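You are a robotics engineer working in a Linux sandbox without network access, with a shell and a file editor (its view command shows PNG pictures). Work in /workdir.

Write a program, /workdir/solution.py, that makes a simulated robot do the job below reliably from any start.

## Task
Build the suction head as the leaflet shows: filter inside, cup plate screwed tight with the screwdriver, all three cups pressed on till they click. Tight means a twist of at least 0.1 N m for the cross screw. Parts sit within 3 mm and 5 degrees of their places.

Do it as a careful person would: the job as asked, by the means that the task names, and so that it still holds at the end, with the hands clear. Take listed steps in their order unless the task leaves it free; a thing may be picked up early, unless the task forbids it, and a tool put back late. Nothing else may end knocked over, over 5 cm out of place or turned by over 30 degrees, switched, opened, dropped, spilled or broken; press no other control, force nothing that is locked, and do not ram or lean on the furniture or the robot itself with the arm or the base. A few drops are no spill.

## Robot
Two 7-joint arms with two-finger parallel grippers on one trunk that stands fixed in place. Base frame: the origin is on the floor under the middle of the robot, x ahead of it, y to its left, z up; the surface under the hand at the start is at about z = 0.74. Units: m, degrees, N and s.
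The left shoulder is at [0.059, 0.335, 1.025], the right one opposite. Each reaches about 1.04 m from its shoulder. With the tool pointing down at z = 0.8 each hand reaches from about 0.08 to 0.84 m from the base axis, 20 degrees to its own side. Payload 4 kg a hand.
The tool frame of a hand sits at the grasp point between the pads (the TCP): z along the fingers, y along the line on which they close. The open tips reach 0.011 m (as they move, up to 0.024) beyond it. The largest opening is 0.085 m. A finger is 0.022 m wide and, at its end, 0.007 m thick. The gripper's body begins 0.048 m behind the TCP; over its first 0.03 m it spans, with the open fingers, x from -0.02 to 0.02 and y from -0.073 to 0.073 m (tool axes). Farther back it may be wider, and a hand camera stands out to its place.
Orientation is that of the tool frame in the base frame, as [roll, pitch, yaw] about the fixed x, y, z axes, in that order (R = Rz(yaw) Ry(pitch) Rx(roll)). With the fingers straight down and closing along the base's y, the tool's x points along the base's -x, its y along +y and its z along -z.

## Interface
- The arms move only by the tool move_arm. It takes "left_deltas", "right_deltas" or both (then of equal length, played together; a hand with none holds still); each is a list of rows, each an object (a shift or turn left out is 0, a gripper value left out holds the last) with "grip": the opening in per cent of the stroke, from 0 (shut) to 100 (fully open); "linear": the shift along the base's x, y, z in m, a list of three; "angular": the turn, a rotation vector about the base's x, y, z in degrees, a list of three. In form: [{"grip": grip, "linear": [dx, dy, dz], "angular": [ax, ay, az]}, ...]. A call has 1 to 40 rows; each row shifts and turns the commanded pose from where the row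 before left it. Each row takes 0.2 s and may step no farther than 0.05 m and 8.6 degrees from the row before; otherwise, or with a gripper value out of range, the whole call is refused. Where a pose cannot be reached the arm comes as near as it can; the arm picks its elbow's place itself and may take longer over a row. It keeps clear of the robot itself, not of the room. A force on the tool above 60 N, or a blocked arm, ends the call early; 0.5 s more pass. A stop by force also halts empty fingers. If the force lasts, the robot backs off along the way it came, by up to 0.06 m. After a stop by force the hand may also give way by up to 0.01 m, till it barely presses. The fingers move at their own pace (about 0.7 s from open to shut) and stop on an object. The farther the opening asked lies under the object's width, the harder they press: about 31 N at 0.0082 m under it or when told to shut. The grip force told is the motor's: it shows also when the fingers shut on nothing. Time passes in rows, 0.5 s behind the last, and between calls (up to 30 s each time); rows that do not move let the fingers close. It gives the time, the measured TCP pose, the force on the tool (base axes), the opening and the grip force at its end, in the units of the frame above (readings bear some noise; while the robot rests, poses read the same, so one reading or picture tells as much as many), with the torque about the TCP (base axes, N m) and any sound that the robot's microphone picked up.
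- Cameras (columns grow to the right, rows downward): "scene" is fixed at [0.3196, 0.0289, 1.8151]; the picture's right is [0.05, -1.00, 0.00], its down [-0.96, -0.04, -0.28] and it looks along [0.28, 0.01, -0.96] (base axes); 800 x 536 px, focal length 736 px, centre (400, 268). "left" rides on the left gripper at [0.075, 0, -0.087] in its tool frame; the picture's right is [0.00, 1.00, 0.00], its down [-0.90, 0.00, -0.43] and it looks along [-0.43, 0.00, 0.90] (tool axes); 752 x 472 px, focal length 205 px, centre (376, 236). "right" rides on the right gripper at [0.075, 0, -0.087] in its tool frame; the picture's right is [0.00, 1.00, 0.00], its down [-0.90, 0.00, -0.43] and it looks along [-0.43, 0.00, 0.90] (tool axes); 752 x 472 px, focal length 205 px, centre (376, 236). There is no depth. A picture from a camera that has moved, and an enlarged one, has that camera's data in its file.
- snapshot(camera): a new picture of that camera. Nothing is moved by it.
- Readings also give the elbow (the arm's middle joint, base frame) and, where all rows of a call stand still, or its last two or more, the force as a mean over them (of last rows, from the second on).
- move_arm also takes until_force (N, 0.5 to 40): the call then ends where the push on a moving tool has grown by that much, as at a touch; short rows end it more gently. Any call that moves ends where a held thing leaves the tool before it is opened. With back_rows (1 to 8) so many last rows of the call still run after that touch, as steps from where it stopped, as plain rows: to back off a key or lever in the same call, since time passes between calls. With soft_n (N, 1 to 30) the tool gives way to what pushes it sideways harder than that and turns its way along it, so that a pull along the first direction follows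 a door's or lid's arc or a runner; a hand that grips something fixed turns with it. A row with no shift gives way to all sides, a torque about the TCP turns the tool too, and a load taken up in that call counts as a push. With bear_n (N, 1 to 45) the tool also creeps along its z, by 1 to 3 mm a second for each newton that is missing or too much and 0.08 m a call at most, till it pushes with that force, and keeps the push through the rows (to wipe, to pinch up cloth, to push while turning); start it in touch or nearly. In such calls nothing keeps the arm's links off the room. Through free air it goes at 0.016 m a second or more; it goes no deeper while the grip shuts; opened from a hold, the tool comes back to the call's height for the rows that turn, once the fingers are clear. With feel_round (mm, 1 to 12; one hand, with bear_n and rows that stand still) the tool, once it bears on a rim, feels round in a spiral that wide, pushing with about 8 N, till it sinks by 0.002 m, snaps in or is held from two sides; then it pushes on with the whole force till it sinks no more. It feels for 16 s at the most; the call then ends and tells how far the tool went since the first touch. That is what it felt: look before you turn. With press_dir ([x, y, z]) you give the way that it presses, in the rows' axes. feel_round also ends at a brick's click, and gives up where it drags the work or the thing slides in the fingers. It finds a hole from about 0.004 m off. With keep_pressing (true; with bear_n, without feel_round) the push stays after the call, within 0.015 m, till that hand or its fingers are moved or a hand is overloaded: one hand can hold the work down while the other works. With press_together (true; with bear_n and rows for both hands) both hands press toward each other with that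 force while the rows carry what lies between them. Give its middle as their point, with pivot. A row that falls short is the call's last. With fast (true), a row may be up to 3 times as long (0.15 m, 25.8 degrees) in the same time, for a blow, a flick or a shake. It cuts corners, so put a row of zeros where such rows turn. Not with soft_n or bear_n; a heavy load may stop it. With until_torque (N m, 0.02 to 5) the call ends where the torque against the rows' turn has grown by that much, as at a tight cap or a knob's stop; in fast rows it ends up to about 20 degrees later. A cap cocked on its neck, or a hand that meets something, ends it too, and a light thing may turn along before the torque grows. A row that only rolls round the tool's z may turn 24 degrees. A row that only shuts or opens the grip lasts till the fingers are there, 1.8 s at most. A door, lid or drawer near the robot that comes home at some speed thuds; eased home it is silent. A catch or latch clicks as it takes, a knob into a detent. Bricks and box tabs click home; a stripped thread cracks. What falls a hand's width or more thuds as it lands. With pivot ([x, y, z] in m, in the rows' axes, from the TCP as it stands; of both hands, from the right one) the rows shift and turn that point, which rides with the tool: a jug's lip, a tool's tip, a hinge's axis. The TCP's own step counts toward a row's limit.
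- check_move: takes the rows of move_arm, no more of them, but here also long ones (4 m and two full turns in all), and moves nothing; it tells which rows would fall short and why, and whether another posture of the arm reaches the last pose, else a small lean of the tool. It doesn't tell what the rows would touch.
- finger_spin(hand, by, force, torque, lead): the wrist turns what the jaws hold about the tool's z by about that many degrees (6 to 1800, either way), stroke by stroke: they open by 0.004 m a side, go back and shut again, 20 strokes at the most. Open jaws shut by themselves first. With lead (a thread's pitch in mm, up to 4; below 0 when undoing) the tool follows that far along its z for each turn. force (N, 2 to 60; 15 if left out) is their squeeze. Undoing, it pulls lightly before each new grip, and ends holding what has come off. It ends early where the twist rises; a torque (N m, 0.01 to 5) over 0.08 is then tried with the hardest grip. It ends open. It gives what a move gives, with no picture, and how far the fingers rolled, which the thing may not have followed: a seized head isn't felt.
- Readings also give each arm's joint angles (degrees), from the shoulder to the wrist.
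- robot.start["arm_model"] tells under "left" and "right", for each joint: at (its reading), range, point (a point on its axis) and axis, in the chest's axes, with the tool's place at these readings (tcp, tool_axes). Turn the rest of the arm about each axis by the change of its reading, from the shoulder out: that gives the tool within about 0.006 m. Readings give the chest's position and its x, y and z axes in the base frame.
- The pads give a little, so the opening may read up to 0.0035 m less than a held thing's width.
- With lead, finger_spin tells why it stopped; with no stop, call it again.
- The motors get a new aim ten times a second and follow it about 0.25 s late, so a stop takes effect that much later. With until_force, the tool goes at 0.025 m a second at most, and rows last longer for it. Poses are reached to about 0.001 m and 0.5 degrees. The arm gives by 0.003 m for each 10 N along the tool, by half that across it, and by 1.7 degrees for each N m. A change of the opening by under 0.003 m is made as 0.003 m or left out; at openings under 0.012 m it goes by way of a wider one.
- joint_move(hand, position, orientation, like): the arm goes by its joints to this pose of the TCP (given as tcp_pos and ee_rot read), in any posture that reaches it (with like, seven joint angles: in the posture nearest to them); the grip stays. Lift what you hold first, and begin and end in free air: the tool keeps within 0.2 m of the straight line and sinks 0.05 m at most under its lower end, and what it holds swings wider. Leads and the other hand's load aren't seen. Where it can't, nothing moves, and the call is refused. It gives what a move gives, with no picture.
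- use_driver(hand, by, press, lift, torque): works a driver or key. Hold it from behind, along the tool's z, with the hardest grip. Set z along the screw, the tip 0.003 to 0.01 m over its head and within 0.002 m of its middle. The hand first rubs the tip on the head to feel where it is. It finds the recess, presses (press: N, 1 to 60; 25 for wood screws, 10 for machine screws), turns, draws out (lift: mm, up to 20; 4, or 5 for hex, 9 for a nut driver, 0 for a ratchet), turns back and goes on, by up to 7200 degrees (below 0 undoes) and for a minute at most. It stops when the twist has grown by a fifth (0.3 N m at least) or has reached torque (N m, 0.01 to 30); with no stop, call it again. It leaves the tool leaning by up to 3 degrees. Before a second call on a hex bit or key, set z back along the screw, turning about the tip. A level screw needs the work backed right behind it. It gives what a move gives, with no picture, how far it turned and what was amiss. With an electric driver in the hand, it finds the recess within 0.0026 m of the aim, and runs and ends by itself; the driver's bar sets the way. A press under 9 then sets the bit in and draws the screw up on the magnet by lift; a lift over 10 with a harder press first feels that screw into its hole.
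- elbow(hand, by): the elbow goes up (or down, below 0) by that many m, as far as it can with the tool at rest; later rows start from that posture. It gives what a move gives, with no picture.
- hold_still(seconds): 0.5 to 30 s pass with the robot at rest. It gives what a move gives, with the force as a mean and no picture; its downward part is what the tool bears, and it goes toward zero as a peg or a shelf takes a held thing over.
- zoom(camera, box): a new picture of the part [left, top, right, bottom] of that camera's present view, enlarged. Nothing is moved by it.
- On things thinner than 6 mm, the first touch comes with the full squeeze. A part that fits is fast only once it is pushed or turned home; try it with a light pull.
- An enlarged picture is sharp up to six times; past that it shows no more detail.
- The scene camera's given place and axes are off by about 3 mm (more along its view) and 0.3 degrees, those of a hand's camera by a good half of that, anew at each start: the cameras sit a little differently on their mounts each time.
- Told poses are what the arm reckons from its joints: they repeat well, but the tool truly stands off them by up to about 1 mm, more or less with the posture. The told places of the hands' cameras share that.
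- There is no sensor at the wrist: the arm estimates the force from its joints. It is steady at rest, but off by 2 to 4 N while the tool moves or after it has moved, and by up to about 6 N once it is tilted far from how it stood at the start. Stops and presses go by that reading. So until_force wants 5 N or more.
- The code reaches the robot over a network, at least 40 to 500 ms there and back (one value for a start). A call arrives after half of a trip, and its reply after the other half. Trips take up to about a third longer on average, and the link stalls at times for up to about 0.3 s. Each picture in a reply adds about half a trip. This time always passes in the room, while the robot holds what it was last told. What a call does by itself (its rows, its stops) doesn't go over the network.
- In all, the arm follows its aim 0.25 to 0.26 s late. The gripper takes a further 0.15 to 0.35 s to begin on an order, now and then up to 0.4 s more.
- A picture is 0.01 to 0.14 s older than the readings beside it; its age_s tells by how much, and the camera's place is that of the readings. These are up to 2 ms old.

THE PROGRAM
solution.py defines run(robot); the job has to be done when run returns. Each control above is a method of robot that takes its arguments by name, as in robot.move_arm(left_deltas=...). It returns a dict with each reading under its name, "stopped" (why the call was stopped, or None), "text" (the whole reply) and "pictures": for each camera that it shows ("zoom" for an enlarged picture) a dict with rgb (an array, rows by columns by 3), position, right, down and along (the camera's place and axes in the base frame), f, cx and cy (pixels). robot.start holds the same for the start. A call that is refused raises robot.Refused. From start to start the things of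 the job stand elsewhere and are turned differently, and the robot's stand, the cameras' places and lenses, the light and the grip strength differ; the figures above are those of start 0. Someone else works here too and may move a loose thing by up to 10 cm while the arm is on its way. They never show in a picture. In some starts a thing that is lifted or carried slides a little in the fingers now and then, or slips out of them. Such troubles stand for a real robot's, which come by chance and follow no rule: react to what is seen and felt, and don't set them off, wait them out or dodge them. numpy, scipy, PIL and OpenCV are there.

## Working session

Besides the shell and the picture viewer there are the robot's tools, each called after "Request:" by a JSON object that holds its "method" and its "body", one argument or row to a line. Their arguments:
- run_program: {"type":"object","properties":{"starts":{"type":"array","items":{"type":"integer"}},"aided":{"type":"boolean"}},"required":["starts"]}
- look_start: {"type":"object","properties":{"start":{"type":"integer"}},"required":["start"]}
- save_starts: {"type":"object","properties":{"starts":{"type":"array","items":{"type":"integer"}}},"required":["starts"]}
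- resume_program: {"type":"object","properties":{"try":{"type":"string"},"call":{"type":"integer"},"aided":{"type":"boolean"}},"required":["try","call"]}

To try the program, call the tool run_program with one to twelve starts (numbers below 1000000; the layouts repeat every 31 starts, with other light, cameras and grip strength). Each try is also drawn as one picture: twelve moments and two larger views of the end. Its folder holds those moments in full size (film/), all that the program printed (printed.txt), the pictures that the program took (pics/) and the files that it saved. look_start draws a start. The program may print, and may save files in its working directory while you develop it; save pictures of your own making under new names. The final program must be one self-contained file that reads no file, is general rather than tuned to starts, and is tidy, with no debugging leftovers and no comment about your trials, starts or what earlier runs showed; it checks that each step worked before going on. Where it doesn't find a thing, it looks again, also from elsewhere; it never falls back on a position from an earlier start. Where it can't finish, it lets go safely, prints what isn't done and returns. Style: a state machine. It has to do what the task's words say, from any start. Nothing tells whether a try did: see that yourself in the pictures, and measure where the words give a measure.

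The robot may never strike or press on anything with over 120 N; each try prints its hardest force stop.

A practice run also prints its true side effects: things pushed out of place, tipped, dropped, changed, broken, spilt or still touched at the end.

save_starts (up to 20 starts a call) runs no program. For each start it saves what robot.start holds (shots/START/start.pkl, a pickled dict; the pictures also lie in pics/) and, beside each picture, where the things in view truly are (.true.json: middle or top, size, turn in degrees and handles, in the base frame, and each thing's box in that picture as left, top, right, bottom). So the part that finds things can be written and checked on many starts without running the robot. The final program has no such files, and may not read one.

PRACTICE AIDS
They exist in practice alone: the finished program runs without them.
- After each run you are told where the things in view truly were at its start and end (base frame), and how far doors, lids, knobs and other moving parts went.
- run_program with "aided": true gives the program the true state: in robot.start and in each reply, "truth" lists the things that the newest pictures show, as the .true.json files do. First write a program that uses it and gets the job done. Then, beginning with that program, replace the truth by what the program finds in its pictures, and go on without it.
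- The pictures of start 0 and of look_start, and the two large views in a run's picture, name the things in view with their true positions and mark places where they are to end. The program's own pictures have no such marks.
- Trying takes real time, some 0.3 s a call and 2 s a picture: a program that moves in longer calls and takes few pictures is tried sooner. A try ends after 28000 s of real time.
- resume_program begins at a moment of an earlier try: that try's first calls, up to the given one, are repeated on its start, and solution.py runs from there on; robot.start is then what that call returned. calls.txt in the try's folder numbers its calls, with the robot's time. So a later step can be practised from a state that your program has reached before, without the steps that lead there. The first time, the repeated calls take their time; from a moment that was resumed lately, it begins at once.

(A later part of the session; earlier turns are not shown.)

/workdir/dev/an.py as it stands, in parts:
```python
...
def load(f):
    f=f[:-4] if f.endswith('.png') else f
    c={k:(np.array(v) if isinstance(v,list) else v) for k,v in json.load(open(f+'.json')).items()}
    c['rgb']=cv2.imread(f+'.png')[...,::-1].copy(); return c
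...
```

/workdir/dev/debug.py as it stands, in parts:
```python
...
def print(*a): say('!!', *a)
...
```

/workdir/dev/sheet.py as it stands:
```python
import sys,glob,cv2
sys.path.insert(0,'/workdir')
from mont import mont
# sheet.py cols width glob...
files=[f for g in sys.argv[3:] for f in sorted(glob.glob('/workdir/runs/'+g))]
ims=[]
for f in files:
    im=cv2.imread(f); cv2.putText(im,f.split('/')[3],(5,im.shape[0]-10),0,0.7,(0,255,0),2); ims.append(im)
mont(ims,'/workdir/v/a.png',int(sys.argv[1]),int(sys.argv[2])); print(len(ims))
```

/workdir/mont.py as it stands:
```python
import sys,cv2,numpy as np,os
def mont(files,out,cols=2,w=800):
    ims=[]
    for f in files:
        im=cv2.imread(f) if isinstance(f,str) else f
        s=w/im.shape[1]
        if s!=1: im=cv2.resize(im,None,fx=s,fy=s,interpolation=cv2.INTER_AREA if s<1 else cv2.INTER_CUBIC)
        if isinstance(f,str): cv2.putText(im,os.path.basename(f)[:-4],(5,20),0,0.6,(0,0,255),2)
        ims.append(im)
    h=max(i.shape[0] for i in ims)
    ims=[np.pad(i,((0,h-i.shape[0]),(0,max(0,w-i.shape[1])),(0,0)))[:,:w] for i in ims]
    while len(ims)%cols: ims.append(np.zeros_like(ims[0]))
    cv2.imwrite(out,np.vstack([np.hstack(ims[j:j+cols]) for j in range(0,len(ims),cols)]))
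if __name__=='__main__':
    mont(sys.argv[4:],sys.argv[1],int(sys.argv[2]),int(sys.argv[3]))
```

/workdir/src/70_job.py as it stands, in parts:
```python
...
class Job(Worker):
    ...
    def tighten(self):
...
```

```bash
cd /workdir && ls runs | tail -12; df -h /workdir | tail -1; nproc; sed -n '/ 470 \|^47[0-9] /p' runs/022_start0/moves.txt | cut -c1-330; grep -n '^51[0-9] ' runs/022_start0/moves.txt | cut -c1-330
```

```text
020_start4
020_start6
020_start7
020_start9
021_start0
021_start1
021_start11
021_start2
022_start0
022_start1
022_start2
022_start3
/dev/vda        252G  3.7G   78G   5% /
2
471 move_arm right 3 {} [] [0.542, 0.0892, 0.8795] [179.7, -1.5, 120.2] F [1.0, 1.5, -0.7] w 0.0384 30.5 [27.4, 57.0, -34.6, 53.2, 27.9, 76.0, 65.3] 
472 move_arm right 11 {'until_force': 6.0} [] [0.5418, 0.0898, 0.8743] [179.4, -1.4, 120.5] F [1.5, 1.3, 0.3] w 0.0384 30.6 [27.4, 57.1, -34.4, 54.0, 28.2, 75.0, 65.2] stopped in row 7 (right hand): the force on the tool changed by as muc
473 move_arm right 10 {'bear_n': 25, 'press_dir': [0, 0, -1]} [] [0.5416, 0.0906, 0.8658] [178.8, -1.5, 120.6] F [-5.4, -5.7, 24.2] w 0.0381 31.1 [27.3, 57.3, -34.2, 55.4, 28.4, 72.9, 64.9] 
474 move_arm right 1 {} [{'grip': 60.0}] [0.5423, 0.0906, 0.8656] [178.8, -1.6, 120.6] F [1.4, 0.6, -0.7] w 0.0509 0.1 [27.2, 57.2, -34.1, 55.5, 28.3, 72.8, 65.0] 
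476 move_arm right 8 {} [] [0.5411, 0.0895, 0.8975] [179.4, -1.4, 120.6] F [1.2, -0.7, -1.4] w 0.0509 0.1 [27.8, 55.8, -34.3, 52.1, 27.3, 77.8, 66.1] 
477 move_arm right 4 {} [] [0.5416, 0.0892, 0.9224] [179.4, -1.4, 120.6] F [1.0, 0.0, -0.8] w 0.0509 0.1 [28.2, 54.6, -34.5, 49.5, 26.7, 81.1, 66.8] 
479 move_arm right 18 {} [] [0.2788, -0.551, 0.9498] [-180.0, -0.2, 89.9] F [0.9, 0.3, 0.0] w 0.0509 0.1 [-62.0, 8.6, -18.5, 117.3, 3.1, 54.8, 131.8] 
246:511 move_arm right 3 {} [] [0.7035, -0.192, 0.779] [-179.8, 0.0, 14.9] F [0.2, 0.6, -0.7] w 0.0547 0.1 [15.0, 62.3, 8.0, 52.6, -8.0, 65.6, 7.0] 
247:512 move_arm right 1 {} [{'grip': 0.0}] [0.7038, -0.1915, 0.7808] [-179.8, -0.1, 14.9] F [0.6, 0.8, 1.2] w 0.0259 30.7 [14.9, 62.2, 8.0, 52.5, -8.0, 65.7, 7.0] 
248:513 move_arm right 5 {} [] [0.7037, -0.1921, 0.799] [-179.8, 0.0, 14.9] F [1.4, 0.4, -1.5] w 0.0256 30.6 [14.9, 60.9, 8.1, 51.8, -7.8, 67.8, 6.9] 
249:515 move_arm right 17 {} [] [0.5489, 0.0778, 0.9004] [178.5, -0.4, 14.1] F [8.3, -14.2, 1.0] w 0.0253 31.0 [44.1, 52.2, 9.2, 51.4, -5.8, 77.1, -23.0] 
250:516 move_arm right 4 {} [] [0.5409, 0.0907, 0.9242] [-179.8, 0.1, 14.8] F [0.4, -0.1, -0.8] w 0.0259 31.3 [44.0, 51.4, 8.3, 48.6, -6.8, 80.4, -22.8] 
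```

View /workdir/start0/pics/000_scene.png

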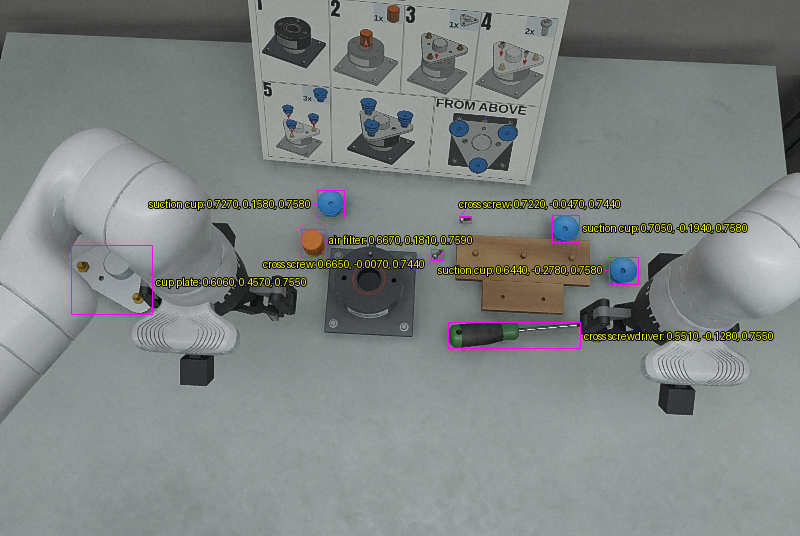

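```bash
cd /workdir && grep -n '^\[4[5-9][0-9] \|^\[5[0-2][0-9] ' runs/022_start0/log.txt | cut -c1-260; ls runs/022_start0; grep -n '^ *47[4-7]\|^ *51[45]' runs/022_start0/calls.txt | cut -c1-600
```

```text
104:[451 1040s]   see(hand) cup q0.69 at [ 0.6434 -0.277   0.758 ] tilt 0 | off [-0.6  1.   0. ] tilt 0 yaw 31.0
105:[451 1040s]  grasp cup right [ 0.6434 -0.277   0.7791] yaw -90 lean 0@-180 open 0.055 cost 0.0
106:[461 1056s]   closed 0.0275 off [0.4 0.2 1.6] q [-8.0, 56.1, -26.4, 73.6, 26.2, 56.2, 67.0]
107:[466 1064s]   load cup q0.67 at [0.5409 0.0906 0.8783] tilt 2 | off [-1.1  0.6  1.3] tilt 1 yaw 51.0 moved [ 0.2 -0.1 -0.9] [ 0.3 -1.4  0.2] open 0.0384
108:[466 1064s]   fit in bring q0.58 moved [-0.1 -0.3  0. ] [0. 0. 0.] to [0.5414 0.0903 0.828 ]
109:[466 1064s]  set_in [0.5418 0.0896 0.8664] yaw -60 lean 2@-79 q [29.6, 56.0, -32.3, 50.3, 26.8, 79.4, 65.8]
110:[472 1073s]    poke True [0.1 0.1 7.9] [1.5, 1.3, 0.3]
111:[473 1076s]     ['heard: snap']
112:[473 1076s] !! True [ 0.0002  0.0012 -0.0006]
113:[476 1080s] !! press_cup: the right hand was stopped: it fell short
114:[485 1092s]   see(hand) cup q0.63 at [ 0.7033 -0.1923  0.758 ] tilt 0 | off [-1.7  1.7  0. ] tilt 0 yaw -172.0
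115:[486 1092s]   see(hand) cup q0.62 at [ 0.7033 -0.1923  0.758 ] tilt 0 | off [-1.7  1.7  0. ] tilt 0 yaw -172.0
116:[487 1092s]   see(hand) cup q0.36 at [0.4706 0.0232 0.7568] tilt 59 | off [-71.4 -66.8 -89.2] tilt 1 yaw 50.0
117:[494 1103s]   see(hand) cup q0.45 at [0.4705 0.1572 0.7568] tilt 44 | off [-71.5  67.2 -89.2] tilt 1 yaw 50.0
118:[499 1110s]   see(hand) cup q0.65 at [ 0.7037 -0.1921  0.758 ] tilt 0 | off [-1.3  1.9  0. ] tilt 0 yaw -172.0
119:[499 1110s]  grasp cup right [ 0.7037 -0.1921  0.7791] yaw -165 lean 0@-180 open 0.055 cost 0.0
120:[512 1130s]   closed 0.0259 off [0.1 0.6 1.7] q [14.9, 62.2, 8.0, 52.5, -8.0, 65.7, 7.0]
121:[515 1135s] !! press_cup: the right hand was stopped: it fell short
122:[516 1137s] !! CRASH Traceback (most recent call last):
156:[516 1137s] cpu 34
calls.txt
dbg
film
film.png
log.txt
moves.txt
pics
printed.txt
solution.py
474:474 1077.1 s move_arm
475:475 1078.3 s hold_still
476:476 1080.5 s move_arm
477:477 1081.9 s move_arm
514:514 1131.3 s check_move
515:515 1135.3 s move_arm
```

```bash
cd /workdir && for s in 0 1 2 3; do echo "== $s"; grep -n 'drive \|!! tip\|tighten\|recess\|twist\|turns freely\|turned' runs/022_start$s/log.txt | cut -c1-330; done
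```

```text
== 0
67:[350 498s]   fit in tighten q0.48 moved [ 0.  -0.1  0. ] [-0.3 -0.4  0. ] to [0.5988 0.127  1.0182]
68:[350 498s]   fit in tighten q0.72 moved [-0.2  0.7  0. ] [0.  0.  0.4] to [0.5993 0.0906 0.815 ]
69:[350 498s] !! drive 0 0.47791924438025224 [ 0.0008 -0.001   0.155 ] 0.7192683675069549 [0.5994 0.1256 0.833 ]
70:[356 571s]     ['turned: 695.0']
71:[356 571s] !! tip [-0.0015  0.0004  0.0022]
72:[363 634s]     ['turned: 776.0']
73:[363 634s] !! tip [ 0.0009 -0.0011 -0.0026]
74:[370 696s]    stop: the twist has grown
75:[370 696s]     ['turned: 574.0', 'stopped: the twist has grown']
76:[370 696s] !! tip [-0.0005 -0.0009 -0.009 ]
77:[375 704s]   fit in tighten q0.44 moved [-0.   0.   0.1] [ 0.4  0.3 -0. ] to [0.5974 0.0542 1.0178]
78:[375 704s]   fit in tighten q0.71 moved [0.3 0.9 0. ] [0.  0.  0.9] to [0.5998 0.0909 0.815 ]
79:[375 704s] !! drive 0 0.43637118113936013 [-0.0002 -0.      0.1549] 0.7112719479023177 [0.5999 0.0559 0.833 ]
80:[381 774s]    stop: the bit has found no recess
81:[381 774s]     ['turned: 0.0', 'stopped: the bit has found no recess']
82:[381 774s] !! tip [-0.0016  0.0015 -0.0005]
83:[382 775s] !! tighten: the screw did not get tight
84:[387 782s]   fit in tighten q0.42 moved [ 0.1 -0.1  0.2] [ 0.1 -0.1 -0. ] to [0.5995 0.0542 1.0181]
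85:[387 782s]   fit in tighten q0.72 moved [0.4 0.9 0. ] [0.  0.  0.8] to [0.5999 0.0908 0.815 ]
86:[387 782s] !! drive 0 0.4237603873691743 [-0.0003 -0.0003  0.1547] 0.7243914273384691 [0.6001 0.0558 0.833 ]
87:[393 806s]    stop: the bit has left its recess
88:[393 806s]     ['turned: 149.0', 'stopped: the bit has left its recess']
89:[393 806s] !! tip [ 0.0058  0.0057 -0.0077]
90:[394 808s] !! tighten: the screw did not get tight
91:[399 813s]   fit in tighten q0.40 moved [ 0.2 -0.1  0.1] [-0.   0.1  0. ] to [0.5986 0.0538 1.0183]
92:[399 813s]   fit in tighten q0.71 moved [0.3 0.9 0. ] [0.  0.  0.8] to [0.5998 0.0909 0.815 ]
93:[399 813s] !! drive 0 0.4037388717540673 [-0.0001 -0.0003  0.1546] 0.7070873904093556 [0.5999 0.0559 0.833 ]
94:[405 878s]     ['turned: 666.0']
95:[405 878s] !! tip [ 0.0005 -0.0003 -0.0017]
96:[412 942s]     ['turned: 756.0']
97:[412 942s] !! tip [ 0.0005  0.0008 -0.0028]
98:[416 982s]    stop: the twist has grown
99:[416 982s]     ['turned: 237.0', 'stopped: the twist has grown']
100:[416 982s] !! tip [-0.0011 -0.003  -0.0086]
== 1
69:[350 525s]   fit in tighten q0.51 moved [ 0.1 -0.   0.2] [ 0.5 -0.3 -0. ] to [0.6502 0.1757 1.0187]
70:[350 525s]   fit in tighten q0.71 moved [-0.4  0.2  0. ] [0.  0.  0.2] to [0.6497 0.14   0.815 ]
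71:[350 525s] !! drive 0 0.5121934707281142 [-0.0015 -0.0009  0.1548] 0.7097324345224871 [0.6497 0.175  0.833 ]
72:[356 595s]    stop: the bit has found no recess
73:[356 595s]     ['turned: 0.0', 'stopped: the bit has found no recess']
74:[356 595s] !! tip [-0.0063  0.0048 -0.0076]
75:[357 596s] !! tighten: the screw did not get tight
76:[362 603s]   fit in tighten q0.49 moved [-0.  -0.   0.1] [1.3 0.4 0. ] to [0.6486 0.1738 1.0185]
77:[362 603s]   fit in tighten q0.71 moved [-0.3  0.1  0. ] [0.  0.  0.2] to [0.6498 0.14   0.815 ]
78:[362 603s] !! drive 0 0.48595248424174886 [-0.0053  0.0001  0.1545] 0.71118099138056 [0.6498 0.175  0.833 ]
79:[368 673s]    stop: the bit has found no recess
80:[368 673s]     ['turned: 0.0', 'stopped: the bit has found no recess']
81:[368 673s] !! tip [-0.0129 -0.0043 -0.0088]
82:[369 674s] !! tighten: the screw did not get tight
83:[374 682s]   fit in tighten q0.41 moved [ 0.1 -0.1 -0. ] [-1.9  0.1 -0. ] to [0.6507 0.1695 1.0186]
84:[374 682s]   fit in tighten q0.70 moved [-0.3  0.4  0. ] [0.  0.  0.2] to [0.6498 0.1402 0.815 ]
85:[374 682s] !! drive 0 0.40871489591900007 [0.0003 0.0002 0.1547] 0.6977564429760275 [0.6499 0.1752 0.833 ]
86:[380 759s]     ['turned: 91.0']
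87:[380 759s] !! tip [ 0.01   -0.001  -0.0041]
88:[387 829s]    stop: the bit has found no recess
89:[387 829s]     ['turned: 0.0', 'stopped: the bit has found no recess']
90:[387 829s] !! tip [-0.0148  0.0075 -0.0088]
91:[388 830s] !! tighten: the screw did not get tight
92:[393 837s]   fit in tighten q0.45 moved [ 0.1 -0.2  0.1] [-0.7 -0.1 -0. ] to [0.6501 0.1764 1.0186]
93:[393 837s]   fit in tighten q0.69 moved [-0.4  0.   0. ] [0.  0.  0.1] to [0.6498 0.1399 0.815 ]
94:[393 837s] !! drive 0 0.4501309201161222 [ 0.0024 -0.0001  0.1546] 0.6940596657579732 [0.6498 0.1749 0.833 ]
95:[399 902s]     ['turned: 706.0']
96:[399 902s] !! tip [ 0.0014  0.0007 -0.    ]
97:[406 967s]     ['turned: 765.0']
98:[406 967s] !! tip [ 0.0002  0.0029 -0.0019]
99:[413 1013s]    stop: the twist has grown
100:[413 1013s]     ['turned: 311.0', 'stopped: the twist has grown']
101:[413 1013s] !! tip [-0.0003  0.0001 -0.0079]
102:[418 1021s]   fit in tighten q0.39 moved [-0.  -0.1  0.1] [-0.1  0.   0. ] to [0.6504 0.1037 1.0179]
103:[418 1021s]   fit in tighten q0.69 moved [0.1 0.4 0. ] [0.  0.  0.8] to [0.6502 0.1403 0.815 ]
104:[418 1021s] !! drive 0 0.39359301317358564 [0.0028 0.0001 0.1544] 0.6881954652826183 [0.6506 0.1053 0.833 ]
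105:[424 1081s]     ['turned: 373.0']
106:[424 1081s] !! tip [-0.0003  0.0015  0.0016]
107:[428 1142s]     ['turned: 716.0']
108:[428 1142s] !! tip [-0.0012  0.0013 -0.0015]
109:[435 1207s]     ['turned: 736.0']
110:[435 1207s] !! tip [-0.0007  0.002  -0.0031]
111:[442 1233s]    stop: the twist has grown
112:[442 1233s]     ['turned: 5.0', 'stopped: the twist has grown']
113:[442 1233s] !! tip [ 0.0003 -0.0007 -0.0079]
== 2
87:[505 697s]   fit in tighten q0.44 moved [ 0.2 -0.1  0.1] [-0.1  0.1 -0. ] to [0.5999 0.0048 1.0179]
88:[505 697s]   fit in tighten q0.75 moved [-0.1  0.7  0. ] [0.  0.  1.3] to [0.5996 0.0403 0.815 ]
89:[505 697s] !! drive 0 0.44355076345503025 [0.0002 0.0002 0.1549] 0.7508856072389133 [0.6    0.0053 0.833 ]
90:[511 782s]     ['turned: 161.0']
91:[511 782s] !! tip [-0.0053  0.0091 -0.0015]
92:[518 842s]    stop: it turns freely and follows no thread
93:[518 842s]     ['turned: 401.0', 'stopped: it turns freely and follows no thread']
94:[518 842s] !! tip [ 0.0029  0.0056 -0.003 ]
95:[519 844s] !! tighten: the screw did not get tight
96:[524 851s]   fit in tighten q0.39 moved [-0.2 -0.   0.1] [ 1.6 -0.6 -0. ] to [0.6    0.0045 1.0173]
97:[524 851s]   fit in tighten q0.72 moved [-0.1  2.1  0. ] [ 0.   0.  -0.4] to [0.5996 0.0417 0.815 ]
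98:[524 851s] !! drive 0 0.38591410651092195 [-0.0043 -0.0013  0.1548] 0.7227872098996825 [0.599  0.0067 0.833 ]
99:[530 910s]     ['turned: 351.0']
100:[530 910s] !! tip [ 0.0089 -0.0097 -0.0023]
101:[537 981s]    stop: the bit has found no recess
102:[537 981s]     ['turned: 0.0', 'stopped: the bit has found no recess']
103:[537 981s] !! tip [-0.0089  0.0088 -0.0068]
104:[538 982s] !! tighten: the screw did not get tight
105:[543 989s]   fit in tighten q0.39 moved [ 0.1  0.  -0.1] [-0.2 -0.  -0. ] to [ 0.5981 -0.0008  1.0173]
106:[543 989s]   fit in tighten q0.72 moved [0.1 2.3 0. ] [ 0.   0.  -0.4] to [0.5998 0.0419 0.815 ]
107:[543 989s] !! drive 0 0.39144788034322064 [-0.0038 -0.0015  0.1549] 0.7243793398504798 [0.5992 0.0069 0.833 ]
108:[549 1059s]    stop: the bit has found no recess
109:[549 1059s]     ['turned: 0.0', 'stopped: the bit has found no recess']
110:[549 1059s] !! tip [-0.0131 -0.0035 -0.0067]
111:[550 1060s] !! tighten: the screw did not get tight
112:[555 1067s]   fit in tighten q0.40 moved [ 0.1 -0.   0.1] [ 1.9  0.6 -0. ] to [0.5991 0.0018 1.0177]
113:[555 1067s]   fit in tighten q0.72 moved [0.2 2.1 0. ] [ 0.   0.  -0.4] to [0.5999 0.0417 0.815 ]
114:[555 1067s] !! drive 0 0.40475373804501835 [-0.0093  0.0002  0.1547] 0.7194563010639174 [0.5993 0.0067 0.833 ]
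115:[561 1137s]    stop: the bit has found no recess
116:[561 1137s]     ['turned: 0.0', 'stopped: the bit has found no recess']
117:[561 1137s] !! tip [-0.008  -0.0081 -0.0069]
118:[562 1138s] !! tighten: the screw did not get tight
119:[567 1146s]   fit in tighten q0.43 moved [ 0.2 -0.1  0.1] [0.3 0.2 0. ] to [ 0.5987 -0.0049  1.0173]
120:[567 1146s]   fit in tighten q0.74 moved [0.3 1.8 0. ] [ 0.   0.  -0.5] to [0.6    0.0414 0.815 ]
121:[567 1146s] !! drive 0 0.42603526950314874 [-0.0102  0.0006  0.1545] 0.7360886315048507 [0.5993 0.0064 0.833 ]
122:[573 1218s]     ['turned: 160.0']
123:[573 1218s] !! tip [ 0.0055 -0.0148 -0.0039]
124:[580 1288s]    stop: the bit has found no recess
125:[580 1288s]     ['turned: 0.0', 'stopped: the bit has found no recess']
126:[580 1288s] !! tip [-0.017   0.0033 -0.009 ]
127:[581 1290s] !! tighten: the screw did not get tight
128:[586 1298s]   fit in tighten q0.42 moved [-0.3 -0.4 -1.2] [-2.5 -0.3  0. ] to [ 0.6001 -0.0058  1.0165]
129:[586 1298s]   fit in tighten q0.73 moved [0.2 1.5 0. ] [ 0.   0.  -0.6] to [0.5999 0.0411 0.815 ]
130:[586 1298s] !! drive 0 0.4214830595883039 [-0.0027 -0.      0.156 ] 0.7301509697535224 [0.5992 0.0061 0.833 ]
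131:[592 1364s]     ['turned: 696.0']
132:[592 1364s] !! tip [ 0.0003 -0.0002 -0.0019]
133:[599 1434s]     ['turned: 736.0']
134:[599 1434s] !! tip [-0.0003 -0.0001 -0.0039]
135:[606 1479s]    stop: the twist has grown
136:[606 1479s]     ['turned: 262.0', 'stopped: the twist has grown']
137:[606 1479s] !! tip [-0.0003 -0.0013 -0.0096]
138:[611 1487s]   fit in tighten q0.47 moved [ 0.1 -0.   0. ] [0.2 0.3 0. ] to [0.5984 0.0729 1.0174]
139:[611 1487s]   fit in tighten q0.71 moved [-0.4  1.3  0. ] [ 0.   0.  -1.2] to [0.5993 0.0409 0.815 ]
140:[611 1487s] !! drive 0 0.4728278879393558 [-0.0034  0.0007  0.156 ] 0.7107331456903663 [0.6003 0.0759 0.833 ]
141:[617 1561s]     ['turned: 656.0']
142:[617 1561s] !! tip [0.0009 0.0008 0.    ]
143:[624 1624s]     ['turned: 191.0']
144:[624 1624s] !! tip [ 0.0008  0.0001 -0.0014]
145:[631 1687s]     ['turned: 765.0']
146:[631 1687s] !! tip [ 0.0025  0.0018 -0.005 ]
147:[638 1736s]    stop: the twist has grown
148:[638 1736s]     ['turned: 221.0', 'stopped: the twist has grown']
149:[638 1736s] !! tip [-0.0049  0.0005 -0.0094]
== 3
68:[383 553s]   fit in tighten q0.51 moved [ 0.2 -0.   0. ] [ 0.2  0.2 -0. ] to [0.6515 0.1771 1.0176]
69:[383 553s]   fit in tighten q0.73 moved [-0.7  0.5  0. ] [ 0.   0.  -0.7] to [0.6496 0.1406 0.815 ]
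70:[383 553s] !! drive 0 0.5072924305719883 [-0.0004  0.0002  0.155 ] 0.7279508859116461 [0.6503 0.1756 0.833 ]
71:[389 623s]    stop: the bit has found no recess
72:[389 623s]     ['turned: 0.0', 'stopped: the bit has found no recess']
73:[389 623s] !! tip [-0.0059  0.0078 -0.0058]
74:[390 624s] !! tighten: the screw did not get tight
75:[395 631s]   fit in tighten q0.51 moved [ 0.3 -0.1 -0.1] [ 1.2 -0.1 -0. ] to [0.6507 0.1759 1.0166]
76:[395 631s]   fit in tighten q0.74 moved [-0.5  0.6  0. ] [ 0.   0.  -0.6] to [0.6498 0.1408 0.815 ]
77:[395 631s] !! drive 0 0.5081829028154549 [-0.0037 -0.0004  0.155 ] 0.7367775393883264 [0.6505 0.1758 0.833 ]
78:[401 700s]    stop: the bit has found no recess
79:[401 700s]     ['turned: 0.0', 'stopped: the bit has found no recess']
80:[401 700s] !! tip [-0.0093  0.0025 -0.0058]
81:[402 702s] !! tighten: the screw did not get tight
82:[407 710s]   fit in tighten q0.49 moved [ 0. -0. -0.] [0.5 0.1 0. ] to [0.6511 0.173  1.0181]
83:[407 710s]   fit in tighten q0.72 moved [-0.7 -0.2  0. ] [0.  0.  0.1] to [0.6496 0.14   0.815 ]
84:[407 710s] !! drive 0 0.48733897763276335 [-0.0051 -0.0002  0.155 ] 0.721971060232096 [0.6499 0.175  0.833 ]
85:[413 780s]    stop: the bit has found no recess
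86:[413 780s]     ['turned: 0.0', 'stopped: the bit has found no recess']
87:[413 780s] !! tip [-0.0107 -0.0004 -0.0059]
88:[414 781s] !! tighten: the screw did not get tight
89:[419 789s]   fit in tighten q0.48 moved [ 0.2 -0.1 -0. ] [0.4 0.  0. ] to [0.6506 0.1714 1.0186]
90:[419 789s]   fit in tighten q0.72 moved [-0.3 -0.3  0. ] [0.  0.  0.1] to [0.65   0.1399 0.815 ]
91:[419 789s] !! drive 0 0.4812024338907809 [-0.0063 -0.0003  0.155 ] 0.7224288248867805 [0.6503 0.1749 0.833 ]
92:[422 855s]    stop: the bit has found no recess
93:[422 855s]     ['turned: 0.0', 'stopped: the bit has found no recess']
94:[422 855s] !! tip [-0.0103 -0.0018 -0.0059]
95:[423 856s] !! tighten: the screw did not get tight
96:[428 864s]   fit in tighten q0.50 moved [-0.  -0.1 -0.1] [ 0.4  0.2 -0. ] to [0.6516 0.1692 1.0176]
97:[428 864s]   fit in tighten q0.74 moved [-0.7 -0.1  0. ] [0.  0.  0.1] to [0.6496 0.14   0.815 ]
98:[428 864s] !! drive 0 0.49937146454293063 [-0.0074  0.0004  0.1551] 0.7422371677232948 [0.6499 0.175  0.833 ]
99:[431 930s]    stop: the bit has found no recess
100:[431 930s]     ['turned: 0.0', 'stopped: the bit has found no recess']
101:[431 930s] !! tip [-0.0118 -0.0056 -0.0059]
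102:[432 932s] !! tighten: the screw did not get tight
103:[437 940s]   fit in tighten q0.50 moved [ 0.  -0.1 -0.1] [0.3 0.1 0. ] to [0.6517 0.1681 1.0174]
104:[437 940s]   fit in tighten q0.75 moved [-0.4 -0.3  0. ] [0.  0.  0.2] to [0.6499 0.1398 0.815 ]
105:[437 940s] !! drive 0 0.4954340934521306 [-0.0081  0.0005  0.1551] 0.7480760399786177 [0.6501 0.1748 0.833 ]
106:[443 1010s]    stop: the bit has found no recess
107:[443 1010s]     ['turned: 0.0', 'stopped: the bit has found no recess']
108:[443 1010s] !! tip [-0.013  -0.0085 -0.0056]
109:[444 1011s] !! tighten: the screw did not get tight
110:[449 1019s]   fit in tighten q0.49 moved [ 0.  -0.1 -0.1] [-0.  -0.1 -0. ] to [0.6521 0.1684 1.0181]
111:[449 1019s]   fit in tighten q0.73 moved [-0.3 -1.1  0. ] [0.  0.  1.2] to [0.65  0.139 0.815]
112:[449 1019s] !! drive 0 0.48864416441020275 [-0.008   0.0001  0.1551] 0.7303527084434278 [0.6496 0.174  0.833 ]
113:[454 1088s]    stop: the bit has found no recess
114:[454 1088s]     ['turned: 0.0', 'stopped: the bit has found no recess']
115:[454 1088s] !! tip [-0.0133 -0.0074 -0.0049]
116:[455 1089s] !! tighten: the screw did not get tight
117:[460 1097s]   fit in tighten q0.49 moved [ 0.  -0.1 -0. ] [0.2 0.1 0. ] to [0.6514 0.1672 1.018 ]
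118:[460 1097s]   fit in tighten q0.74 moved [-0.5 -1.1  0. ] [0.  0.  1.2] to [0.6498 0.139  0.815 ]
119:[460 1097s] !! drive 0 0.4890876639971736 [-0.0085  0.0004  0.1551] 0.7385154490046568 [0.6495 0.174  0.833 ]
120:[466 1167s]    stop: the bit has found no recess
121:[466 1167s]     ['turned: 0.0', 'stopped: the bit has found no recess']
122:[466 1167s] !! tip [-0.0133 -0.0065 -0.0061]
123:[467 1168s] !! tighten: the screw did not get tight
124:[472 1176s]   fit in tighten q0.48 moved [ 0.  -0.1 -0.3] [-0.2 -0.1 -0. ] to [0.6522 0.1679 1.0167]
125:[472 1176s]   fit in tighten q0.72 moved [-0.5 -1.2  0. ] [0.  0.  1.3] to [0.6498 0.1389 0.815 ]
126:[472 1176s] !! drive 0 0.47613002080277367 [-0.0078  0.0002  0.1555] 0.7177054869814034 [0.6494 0.1739 0.833 ]
127:[478 1246s]    stop: the bit has found no recess
128:[478 1246s]     ['turned: 0.0', 'stopped: the bit has found no recess']
129:[478 1246s] !! tip [-0.0117 -0.0051 -0.0064]
130:[479 1247s] !! tighten: the screw did not get tight
```

```bash
cd /workdir && ls runs/022_start3/dbg | grep -i tighten | grep jpg | head -8; python3 dev/sheet.py 2 750 'runs/022_start3/dbg/05[0-9]_tighten.jpg' 'runs/022_start3/dbg/04[0-9]_tighten.jpg'; python3 - <<'E'
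import pickle,glob
for s in (0,1,2,3):
    print('start',s)
    for f in sorted(glob.glob(f'/workdir/runs/022_start{s}/dbg/*tighten.pkl'))[::2]:
        d=pickle.load(open(f,'rb'))
        print(f[-16:], [(u['name'][6:],u['centre'],u['tilt'],u['yaw']) for u in d['truth'] if u['name'] in('cross screw','cup plate','cross screwdriver')])
E
```

```text
036_tighten.jpg
037_tighten.jpg
038_tighten.jpg
039_tighten.jpg
040_tighten.jpg
041_tighten.jpg
042_tighten.jpg
043_tighten.jpg
start 0
/033_tighten.pkl [('ate', [0.585, 0.09, 0.83], 0, -90.0), ('screw', [0.6, 0.125, 0.824], 0, 123.0), ('screw', [0.6, 0.055, 0.824], 0, 150.0), ('screwdriver', [0.595, 0.126, 0.953], 87, -166.0)]
/035_tighten.pkl [('ate', [0.585, 0.09, 0.83], 0, -90.0), ('screw', [0.6, 0.125, 0.818], 0, 128.0), ('screw', [0.6, 0.055, 0.824], 0, 150.0), ('screwdriver', [0.593, 0.053, 0.955], 87, -178.0)]
/037_tighten.pkl [('ate', [0.585, 0.09, 0.83], 0, -90.0), ('screw', [0.6, 0.125, 0.818], 0, 128.0), ('screw', [0.6, 0.055, 0.823], 0, -13.0), ('screwdriver', [0.596, 0.053, 0.955], 87, 179.0)]
/039_tighten.pkl [('ate', [0.585, 0.09, 0.83], 0, -90.0), ('screw', [0.6, 0.125, 0.818], 0, 128.0), ('screw', [0.6, 0.055, 0.823], 0, -163.0), ('screwdriver', [0.595, 0.052, 0.956], 87, -175.0)]
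start 1
/033_tighten.pkl [('ate', [0.635, 0.139, 0.83], 0, -90.0), ('screw', [0.65, 0.175, 0.824], 0, 82.0), ('screw', [0.65, 0.105, 0.824], 0, -121.0), ('screwdriver', [0.646, 0.176, 0.954], 87, 179.0)]
/035_tighten.pkl [('ate', [0.635, 0.139, 0.83], 0, -90.0), ('screw', [0.65, 0.175, 0.824], 0, 82.0), ('screw', [0.65, 0.105, 0.824], 0, -121.0), ('screwdriver', [0.644, 0.175, 0.953], 87, 153.0)]
/037_tighten.pkl [('ate', [0.635, 0.139, 0.83], 0, -90.0), ('screw', [0.65, 0.175, 0.824], 0, 82.0), ('screw', [0.65, 0.105, 0.824], 0, -121.0), ('screwdriver', [0.647, 0.168, 0.955], 87, 173.0)]
/039_tighten.pkl [('ate', [0.635, 0.139, 0.83], 0, -90.0), ('screw', [0.65, 0.175, 0.823], 0, -111.0), ('screw', [0.65, 0.105, 0.824], 0, -121.0), ('screwdriver', [0.646, 0.173, 0.955], 87, -178.0)]
/041_tighten.pkl [('ate', [0.635, 0.139, 0.83], 0, -90.0), ('screw', [0.65, 0.175, 0.818], 0, 91.0), ('screw', [0.65, 0.105, 0.824], 0, -121.0), ('screwdriver', [0.646, 0.1, 0.954], 87, -179.0)]
start 2
/039_tighten.pkl [('ate', [0.585, 0.04, 0.83], 0, -89.0), ('screw', [0.6, 0.005, 0.824], 0, -72.0), ('screw', [0.6, 0.075, 0.824], 0, -119.0), ('screwdriver', [0.596, 0.004, 0.952], 86, -170.0)]
/041_tighten.pkl [('ate', [0.585, 0.041, 0.83], 0, -91.0), ('screw', [0.6, 0.005, 0.824], 0, -119.0), ('screw', [0.6, 0.075, 0.824], 0, -119.0), ('screwdriver', [0.597, 0.006, 0.952], 87, 159.0)]
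/043_tighten.pkl [('ate', [0.585, 0.041, 0.83], 0, -91.0), ('screw', [0.6, 0.005, 0.823], 0, -12.0), ('screw', [0.6, 0.075, 0.824], 0, -119.0), ('screwdriver', [0.595, 0.0, 0.952], 87, 163.0)]
/045_tighten.pkl [('ate', [0.585, 0.041, 0.83], 0, -91.0), ('screw', [0.6, 0.005, 0.823], 0, -12.0), ('screw', [0.6, 0.075, 0.824], 0, -119.0), ('screwdriver', [0.595, 0.005, 0.952], 86, 140.0)]
/047_tighten.pkl [('ate', [0.585, 0.041, 0.83], 0, -91.0), ('screw', [0.6, 0.005, 0.823], 0, -12.0), ('screw', [0.6, 0.075, 0.824], 0, -119.0), ('screwdriver', [0.595, -0.002, 0.952], 87, 137.0)]
/049_tighten.pkl [('ate', [0.585, 0.041, 0.83], 0, -91.0), ('screw', [0.6, 0.005, 0.823], 0, -11.0), ('screw', [0.6, 0.075, 0.824], 0, -119.0), ('screwdriver', [0.596, -0.006, 0.954], 86, 160.0)]
/051_tighten.pkl [('ate', [0.585, 0.041, 0.83], 0, -91.0), ('screw', [0.6, 0.005, 0.818], 0, -70.0), ('screw', [0.6, 0.075, 0.824], 0, -119.0), ('screwdriver', [0.595, 0.073, 0.955], 87, 156.0)]
start 3
/036_tighten.pkl [('ate', [0.635, 0.141, 0.83], 0, -91.0), ('screw', [0.65, 0.175, 0.824], 0, 117.0), ('screw', [0.65, 0.105, 0.824], 0, -80.0), ('screwdriver', [0.647, 0.178, 0.951], 86, -173.0)]
/038_tighten.pkl [('ate', [0.635, 0.141, 0.83], 0, -91.0), ('screw', [0.65, 0.175, 0.824], 0, 117.0), ('screw', [0.65, 0.105, 0.824], 0, -80.0), ('screwdriver', [0.646, 0.178, 0.95], 87, 167.0)]
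/040_tighten.pkl [('ate', [0.635, 0.14, 0.83], 0, -90.0), ('screw', [0.65, 0.175, 0.824], 0, 117.0), ('screw', [0.65, 0.105, 0.824], 0, -80.0), ('screwdriver', [0.647, 0.176, 0.951], 87, 159.0)]
/042_tighten.pkl [('ate', [0.635, 0.14, 0.83], 0, -90.0), ('screw', [0.65, 0.175, 0.824], 0, 117.0), ('screw', [0.65, 0.105, 0.824], 0, -80.0), ('screwdriver', [0.646, 0.174, 0.952], 87, 152.0)]
/044_tighten.pkl [('ate', [0.635, 0.14, 0.83], 0, -90.0), ('screw', [0.65, 0.175, 0.824], 0, 117.0), ('screw', [0.65, 0.105, 0.824], 0, -80.0), ('screwdriver', [0.647, 0.173, 0.951], 86, 149.0)]
/046_tighten.pkl [('ate', [0.635, 0.14, 0.83], 0, -90.0), ('screw', [0.65, 0.175, 0.824], 0, 117.0), ('screw', [0.65, 0.105, 0.824], 0, -80.0), ('screwdriver', [0.647, 0.172, 0.951], 87, 146.0)]
/048_tighten.pkl [('ate', [0.635, 0.139, 0.83], 0, -89.0), ('screw', [0.65, 0.175, 0.824], 0, 117.0), ('screw', [0.65, 0.105, 0.824], 0, -80.0), ('screwdriver', [0.648, 0.172, 0.952], 87, 144.0)]
/050_tighten.pkl [('ate', [0.635, 0.139, 0.83], 0, -89.0), ('screw', [0.65, 0.175, 0.824], 0, 117.0), ('screw', [0.65, 0.105, 0.824], 0, -80.0), ('screwdriver', [0.647, 0.171, 0.952], 87, 143.0)]
/052_tighten.pkl [('ate', [0.635, 0.139, 0.83], 0, -89.0), ('screw', [0.65, 0.175, 0.824], 0, 116.0), ('screw', [0.65, 0.105, 0.824], 0, -80.0), ('screwdriver', [0.648, 0.172, 0.951], 87, 144.0)]Traceback (most recent call last):
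  File "/workdir/dev/sheet.py", line 9, in <module>
    mont(ims,'/workdir/v/a.png',int(sys.argv[1]),int(sys.argv[2])); print(len(ims))
    ~~~~^^^^^^^^^^^^^^^^^^^^^^^^^^^^^^^^^^^^^^^^^^^^^^^^^^^^^^^^^^
  File "/workdir/mont.py", line 10, in mont
    h=max(i.shape[0] for i in ims)
ValueError: max() iterable argument is empty
```

```bash
cd /workdir && cat dev/sheet.py; python3 dev/sheet.py 2 750 'runs/022_start3/dbg/03[6-9]_tighten.jpg' 'runs/022_start3/dbg/04[01]_tighten.jpg' || true; sed -n '/^38[0-9] /p;/^39[0-9] /p' runs/022_start3/moves.txt | cut -c1-300
```

```text
import sys,glob,cv2
sys.path.insert(0,'/workdir')
from mont import mont
# sheet.py cols width glob...
files=[f for g in sys.argv[3:] for f in sorted(glob.glob('/workdir/runs/'+g))]
ims=[]
for f in files:
    im=cv2.imread(f); cv2.putText(im,f.split('/')[3],(5,im.shape[0]-10),0,0.7,(0,255,0),2); ims.append(im)
mont(ims,'/workdir/v/a.png',int(sys.argv[1]),int(sys.argv[2])); print(len(ims))
381 move_arm left 30 {} [] [0.651, 0.1772, 1.0076] [179.8, 0.0, -89.8] F [-1.3, -0.6, 1.1] w 0.0287 38.7 [17.2, 44.8, 7.7, 46.4, -5.5, 89.2, 78.2] 
384 move_arm left 4 {} [] [0.6506, 0.1754, 0.9922] [179.8, 0.0, -90.3] F [-1.3, -1.4, 0.1] w 0.0287 38.5 [17.4, 44.9, 7.4, 49.0, -5.3, 86.5, 78.6] 
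386 move_arm left 3 {} [] [0.6501, 0.1748, 0.9933] [-179.7, 0.1, -89.8] F [-0.7, -1.2, -1.1] w 0.0287 38.7 [17.7, 44.4, 7.6, 49.7, -5.1, 85.8, 77.9] 
388 move_arm left 3 {} [] [0.6502, 0.175, 0.9924] [179.8, 0.0, -90.3] F [-1.0, -0.4, -1.5] w 0.0287 38.7 [17.4, 44.9, 7.4, 48.9, -5.3, 86.6, 78.5] 
389 use_driver left 0 {'hand': 'left', 'by': 3600, 'press': 10, 'lift': 4, 'torque': 0.25} [] [0.643, 0.1807, 0.9821] [-178.9, -0.7, 0.3] F [0.4, -0.7, -1.0] w 0.0287 39.1 [25.2, 44.0, 24.6, 54.8, -15.7, 83.6, -5.7] the bit has found no recess
390 move_arm left 4 {} [] [0.6428, 0.1812, 1.0021] [-178.9, -0.7, 0.3] F [-0.6, -2.7, -1.4] w 0.0287 39.1 [24.9, 43.6, 24.6, 51.9, -15.5, 86.8, -6.2] 
391 move_arm left 4 {} [] [0.6437, 0.1809, 1.0278] [-178.9, -0.7, 0.3] F [-0.9, -1.5, -1.1] w 0.0287 38.8 [24.1, 43.5, 24.5, 47.2, -15.3, 91.3, -6.7] 
393 move_arm left 16 {} [] [0.6502, 0.1762, 1.0064] [179.8, 0.1, -89.8] F [-1.2, -0.1, -0.2] w 0.0287 39.1 [16.1, 44.8, 4.1, 46.6, -2.8, 88.9, 76.8] 
396 move_arm left 4 {} [] [0.6501, 0.173, 0.9935] [-179.9, -0.4, -90.3] F [-0.5, -1.8, 0.6] w 0.0287 38.9 [16.8, 44.6, 5.7, 49.3, -4.3, 86.1, 77.8] 
398 move_arm left 3 {} [] [0.6503, 0.1715, 0.993] [179.9, 0.1, -89.7] F [0.7, -1.1, 0.4] w 0.0287 39.4 [17.2, 45.1, 5.9, 48.5, -4.1, 86.8, 77.0] Traceback (most recent call last):
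  File "/workdir/dev/sheet.py", line 9, in <module>
    mont(ims,'/workdir/v/a.png',int(sys.argv[1]),int(sys.argv[2])); print(len(ims))
    ~~~~^^^^^^^^^^^^^^^^^^^^^^^^^^^^^^^^^^^^^^^^^^^^^^^^^^^^^^^^^^
  File "/workdir/mont.py", line 10, in mont
    h=max(i.shape[0] for i in ims)
ValueError: max() iterable argument is empty
```

```bash
cd /workdir && python3 dev/sheet.py 2 750 '022_start3/dbg/03[6-9]_tighten.jpg' '022_start3/dbg/04[01]_tighten.jpg'
```

```text
6
```

View /workdir/v/a.png

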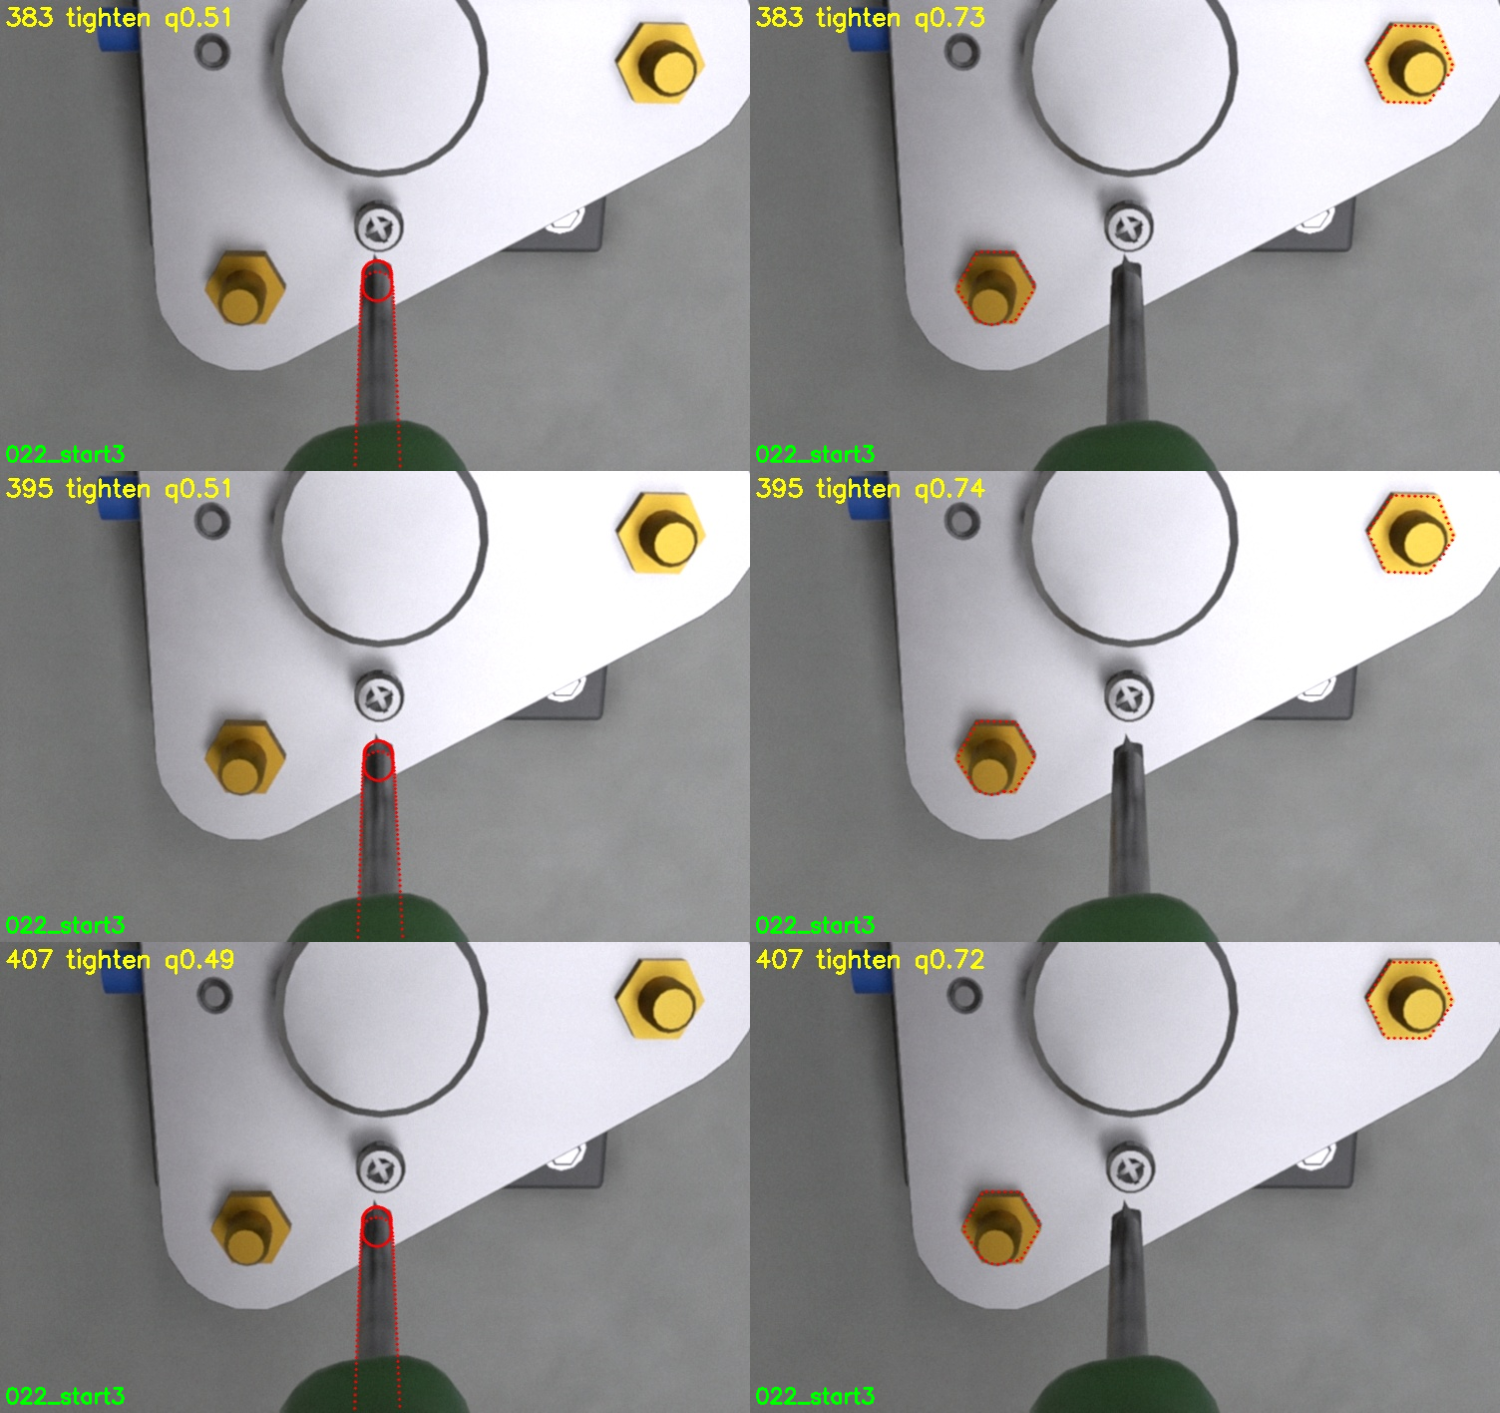

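```bash
cd /workdir && head -8 runs/022_start3/log.txt | cut -c1-200; sed -n 60,70p runs/022_start3/log.txt | cut -c1-220; sed -n 378,392p runs/022_start3/calls.txt; python3 - <<'E'
import pickle,numpy as np,cv2
d=pickle.load(open('/workdir/runs/022_start3/dbg/036_tighten.pkl','rb'))
v=d['view']; im=np.clip(v['rgb'].astype(np.float32)*130,0,255).astype(np.uint8)[190:330,300:450,::-1]
cv2.imwrite('/workdir/v/a.png',cv2.resize(im,None,fx=6,fy=6,interpolation=cv2.INTER_CUBIC)); print(v['f'],v['position'])
E
ls runs/022_start3/pics | tail -3; ls dev/*.py; grep -n -i "bit\|driver" dev/*.py | head -20
```

```text
[9 7s] calibrated left [-3.8122 -0.9768  3.8859] [-7.8, 21.1, -30.8, 125.6, 17.7, 37.2, 114.6]
[16 17s] calibrated right [ 0.0948  0.6488 -0.6123] [-8.1, 21.3, -31.2, 125.6, 18.2, 37.4, 114.1]
[20 22s]   fit in find_fixtures q0.65 moved [-0.4 -0.2  0. ] [0. 0. 0.] to [0.6511 0.1418 0.815 ]
[24 28s]   fit in find_fixtures q0.61 moved [-1.  -1.7  0. ] [ 0.   0.  -0.2] to [0.6501 0.1401 0.815 ]
[28 36s]   fit in find_fixtures q0.67 moved [-0.7 -1.7  0. ] [ 0.   0.  -0.9] to [0.6505 0.1401 0.815 ]
[28 36s] housing [0.6503 0.1401 0.815 ] -0.5608071820856656 [-0.0008 -0.0017  0.    ]
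[32 42s]   see(scene) cup q0.78 at [ 0.6558 -0.2312  0.758 ] tilt 0 | off [0.8 0.8 0. ] tilt 0 yaw -112.0
[33 42s]   see(scene) cup q0.79 at [0.4987 0.16   0.758 ] tilt 0 | off [0.7 0.  0. ] tilt 0 yaw -53.0
[332 470s]   load screw q0.46 at [0.6491 0.1044 0.8421] tilt 5 | off [ 0.1 -0.6  1.1] tilt 2 yaw -82.0 moved [-0.7 -0.1 -0. ] [ 0.4  2.3 -4.3] open 0.0109
[332 470s]   fit in bring q0.55 moved [0.3 0.1 0. ] [0. 0. 0.] to [0.6502 0.1053 0.817 ]
[332 470s]  set_in [0.6464 0.0892 0.8481] yaw -110 lean 65@-106 q [-15.3, 77.8, -61.5, 87.6, -43.0, 9.6, 122.3]
[335 476s]    poke False [ 0.  -0.7 -1.2] [-1.3, -0.3, 1.7]
[346 492s]   see(hand) screwdriver q0.54 at [ 0.5438 -0.0184  0.7548] tilt 87 | off [ 0.8  1.6 -0.2] tilt 0 yaw -102.0
[346 492s]  grasp screwdriver right [ 0.5403 -0.0339  0.7708] yaw -103 lean 0@-180 open 0.022 cost 0.5
[359 511s]   closed 0.0059 off [-0.3 -0.2  0.1] q [22.4, 52.9, -16.9, 79.4, 17.4, 50.5, 33.3]
[367 524s]   fit in hand_over q0.57 moved [ 0.5  2.1 -1.7] [ 0.5 -0.2  0.2] to [0.4204 0.0206 0.8807]
[383 553s]   fit in tighten q0.51 moved [ 0.2 -0.   0. ] [ 0.2  0.2 -0. ] to [0.6515 0.1771 1.0176]
[383 553s]   fit in tighten q0.73 moved [-0.7  0.5  0. ] [ 0.   0.  -0.7] to [0.6496 0.1406 0.815 ]
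[383 553s] !! drive 0 0.5072924305719883 [-0.0004  0.0002  0.155 ] 0.7279508859116461 [0.6503 0.1756 0.833 ]
378 541.6 s check_move
379 545.0 s move_arm
380 545.3 s check_move
381 551.9 s move_arm
382 553.2 s hold_still
383 553.3 s zoom
384 555.0 s move_arm
385 556.2 s hold_still
386 557.5 s move_arm
387 558.7 s hold_still
388 560.0 s move_arm
389 622.8 s use_driver
390 624.3 s move_arm
391 625.7 s move_arm
392 625.9 s check_move
1227.7 [0.65244989 0.10581552 1.09081071]
509_zoom.png
522_zoom.json
522_zoom.png
dev/an.py
dev/base.py
dev/c1.py
dev/c2.py
dev/collect.py
dev/debug.py
dev/h1.py
dev/lib.py
dev/m1.py
dev/m2.py
dev/m3.py
dev/m4.py
dev/m5.py
dev/m6.py
dev/m6b.py
dev/s1.py
dev/sheet.py
dev/collect.py:54:    things=[t for t in things if t['name'] in ('cross screw','suction cup','air filter','cup plate','cross screwdriver')]
dev/debug.py:7:NAMES = {'air filter': AIR_FILTER, 'cup plate': CUP_PLATE, 'cross screw': SCREW, 'suction cup': SUCTION_CUP, 'cross screwdriver': DRIVER}
dev/debug.py:29:            if name == 'use_driver': say('   ', [l for l in r['text'].split('\n') if not l.startswith(('left', 'right', 'chest', 't:'))])
dev/m1.py:25:    for s,t,vs in groups('cross screwdriver',(0,12)):
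dev/m2.py:60:    # driver
dev/m2.py:62:    for s,t,vs in groups('cross screwdriver',(0,2,7,9,11,12)):
dev/s1.py:2:names={'air filter':AIR_FILTER,'cup plate':CUP_PLATE,'cross screw':SCREW,'suction cup':SUCTION_CUP,'cross screwdriver':DRIVER}
dev/s1.py:17:        out.append('%s %.0f/%.2f%s'%(t.kind.name[:2]+t.kind.name[-1],apart(u['centre'],m)*1000,t.quality*(10 if t.kind is SCREW else 1),'' if t.kind in(SCREW,DRIVER) else (' y%.0f'%wrap(bearing(t.pose[:3,0])-90-u['yaw']) if t.kind is CUP_PLATE else '' if abs(angle(t.axis,Z)-u['tilt'])<15 else ' TILT%d'%angle(t.axis,Z))))
```

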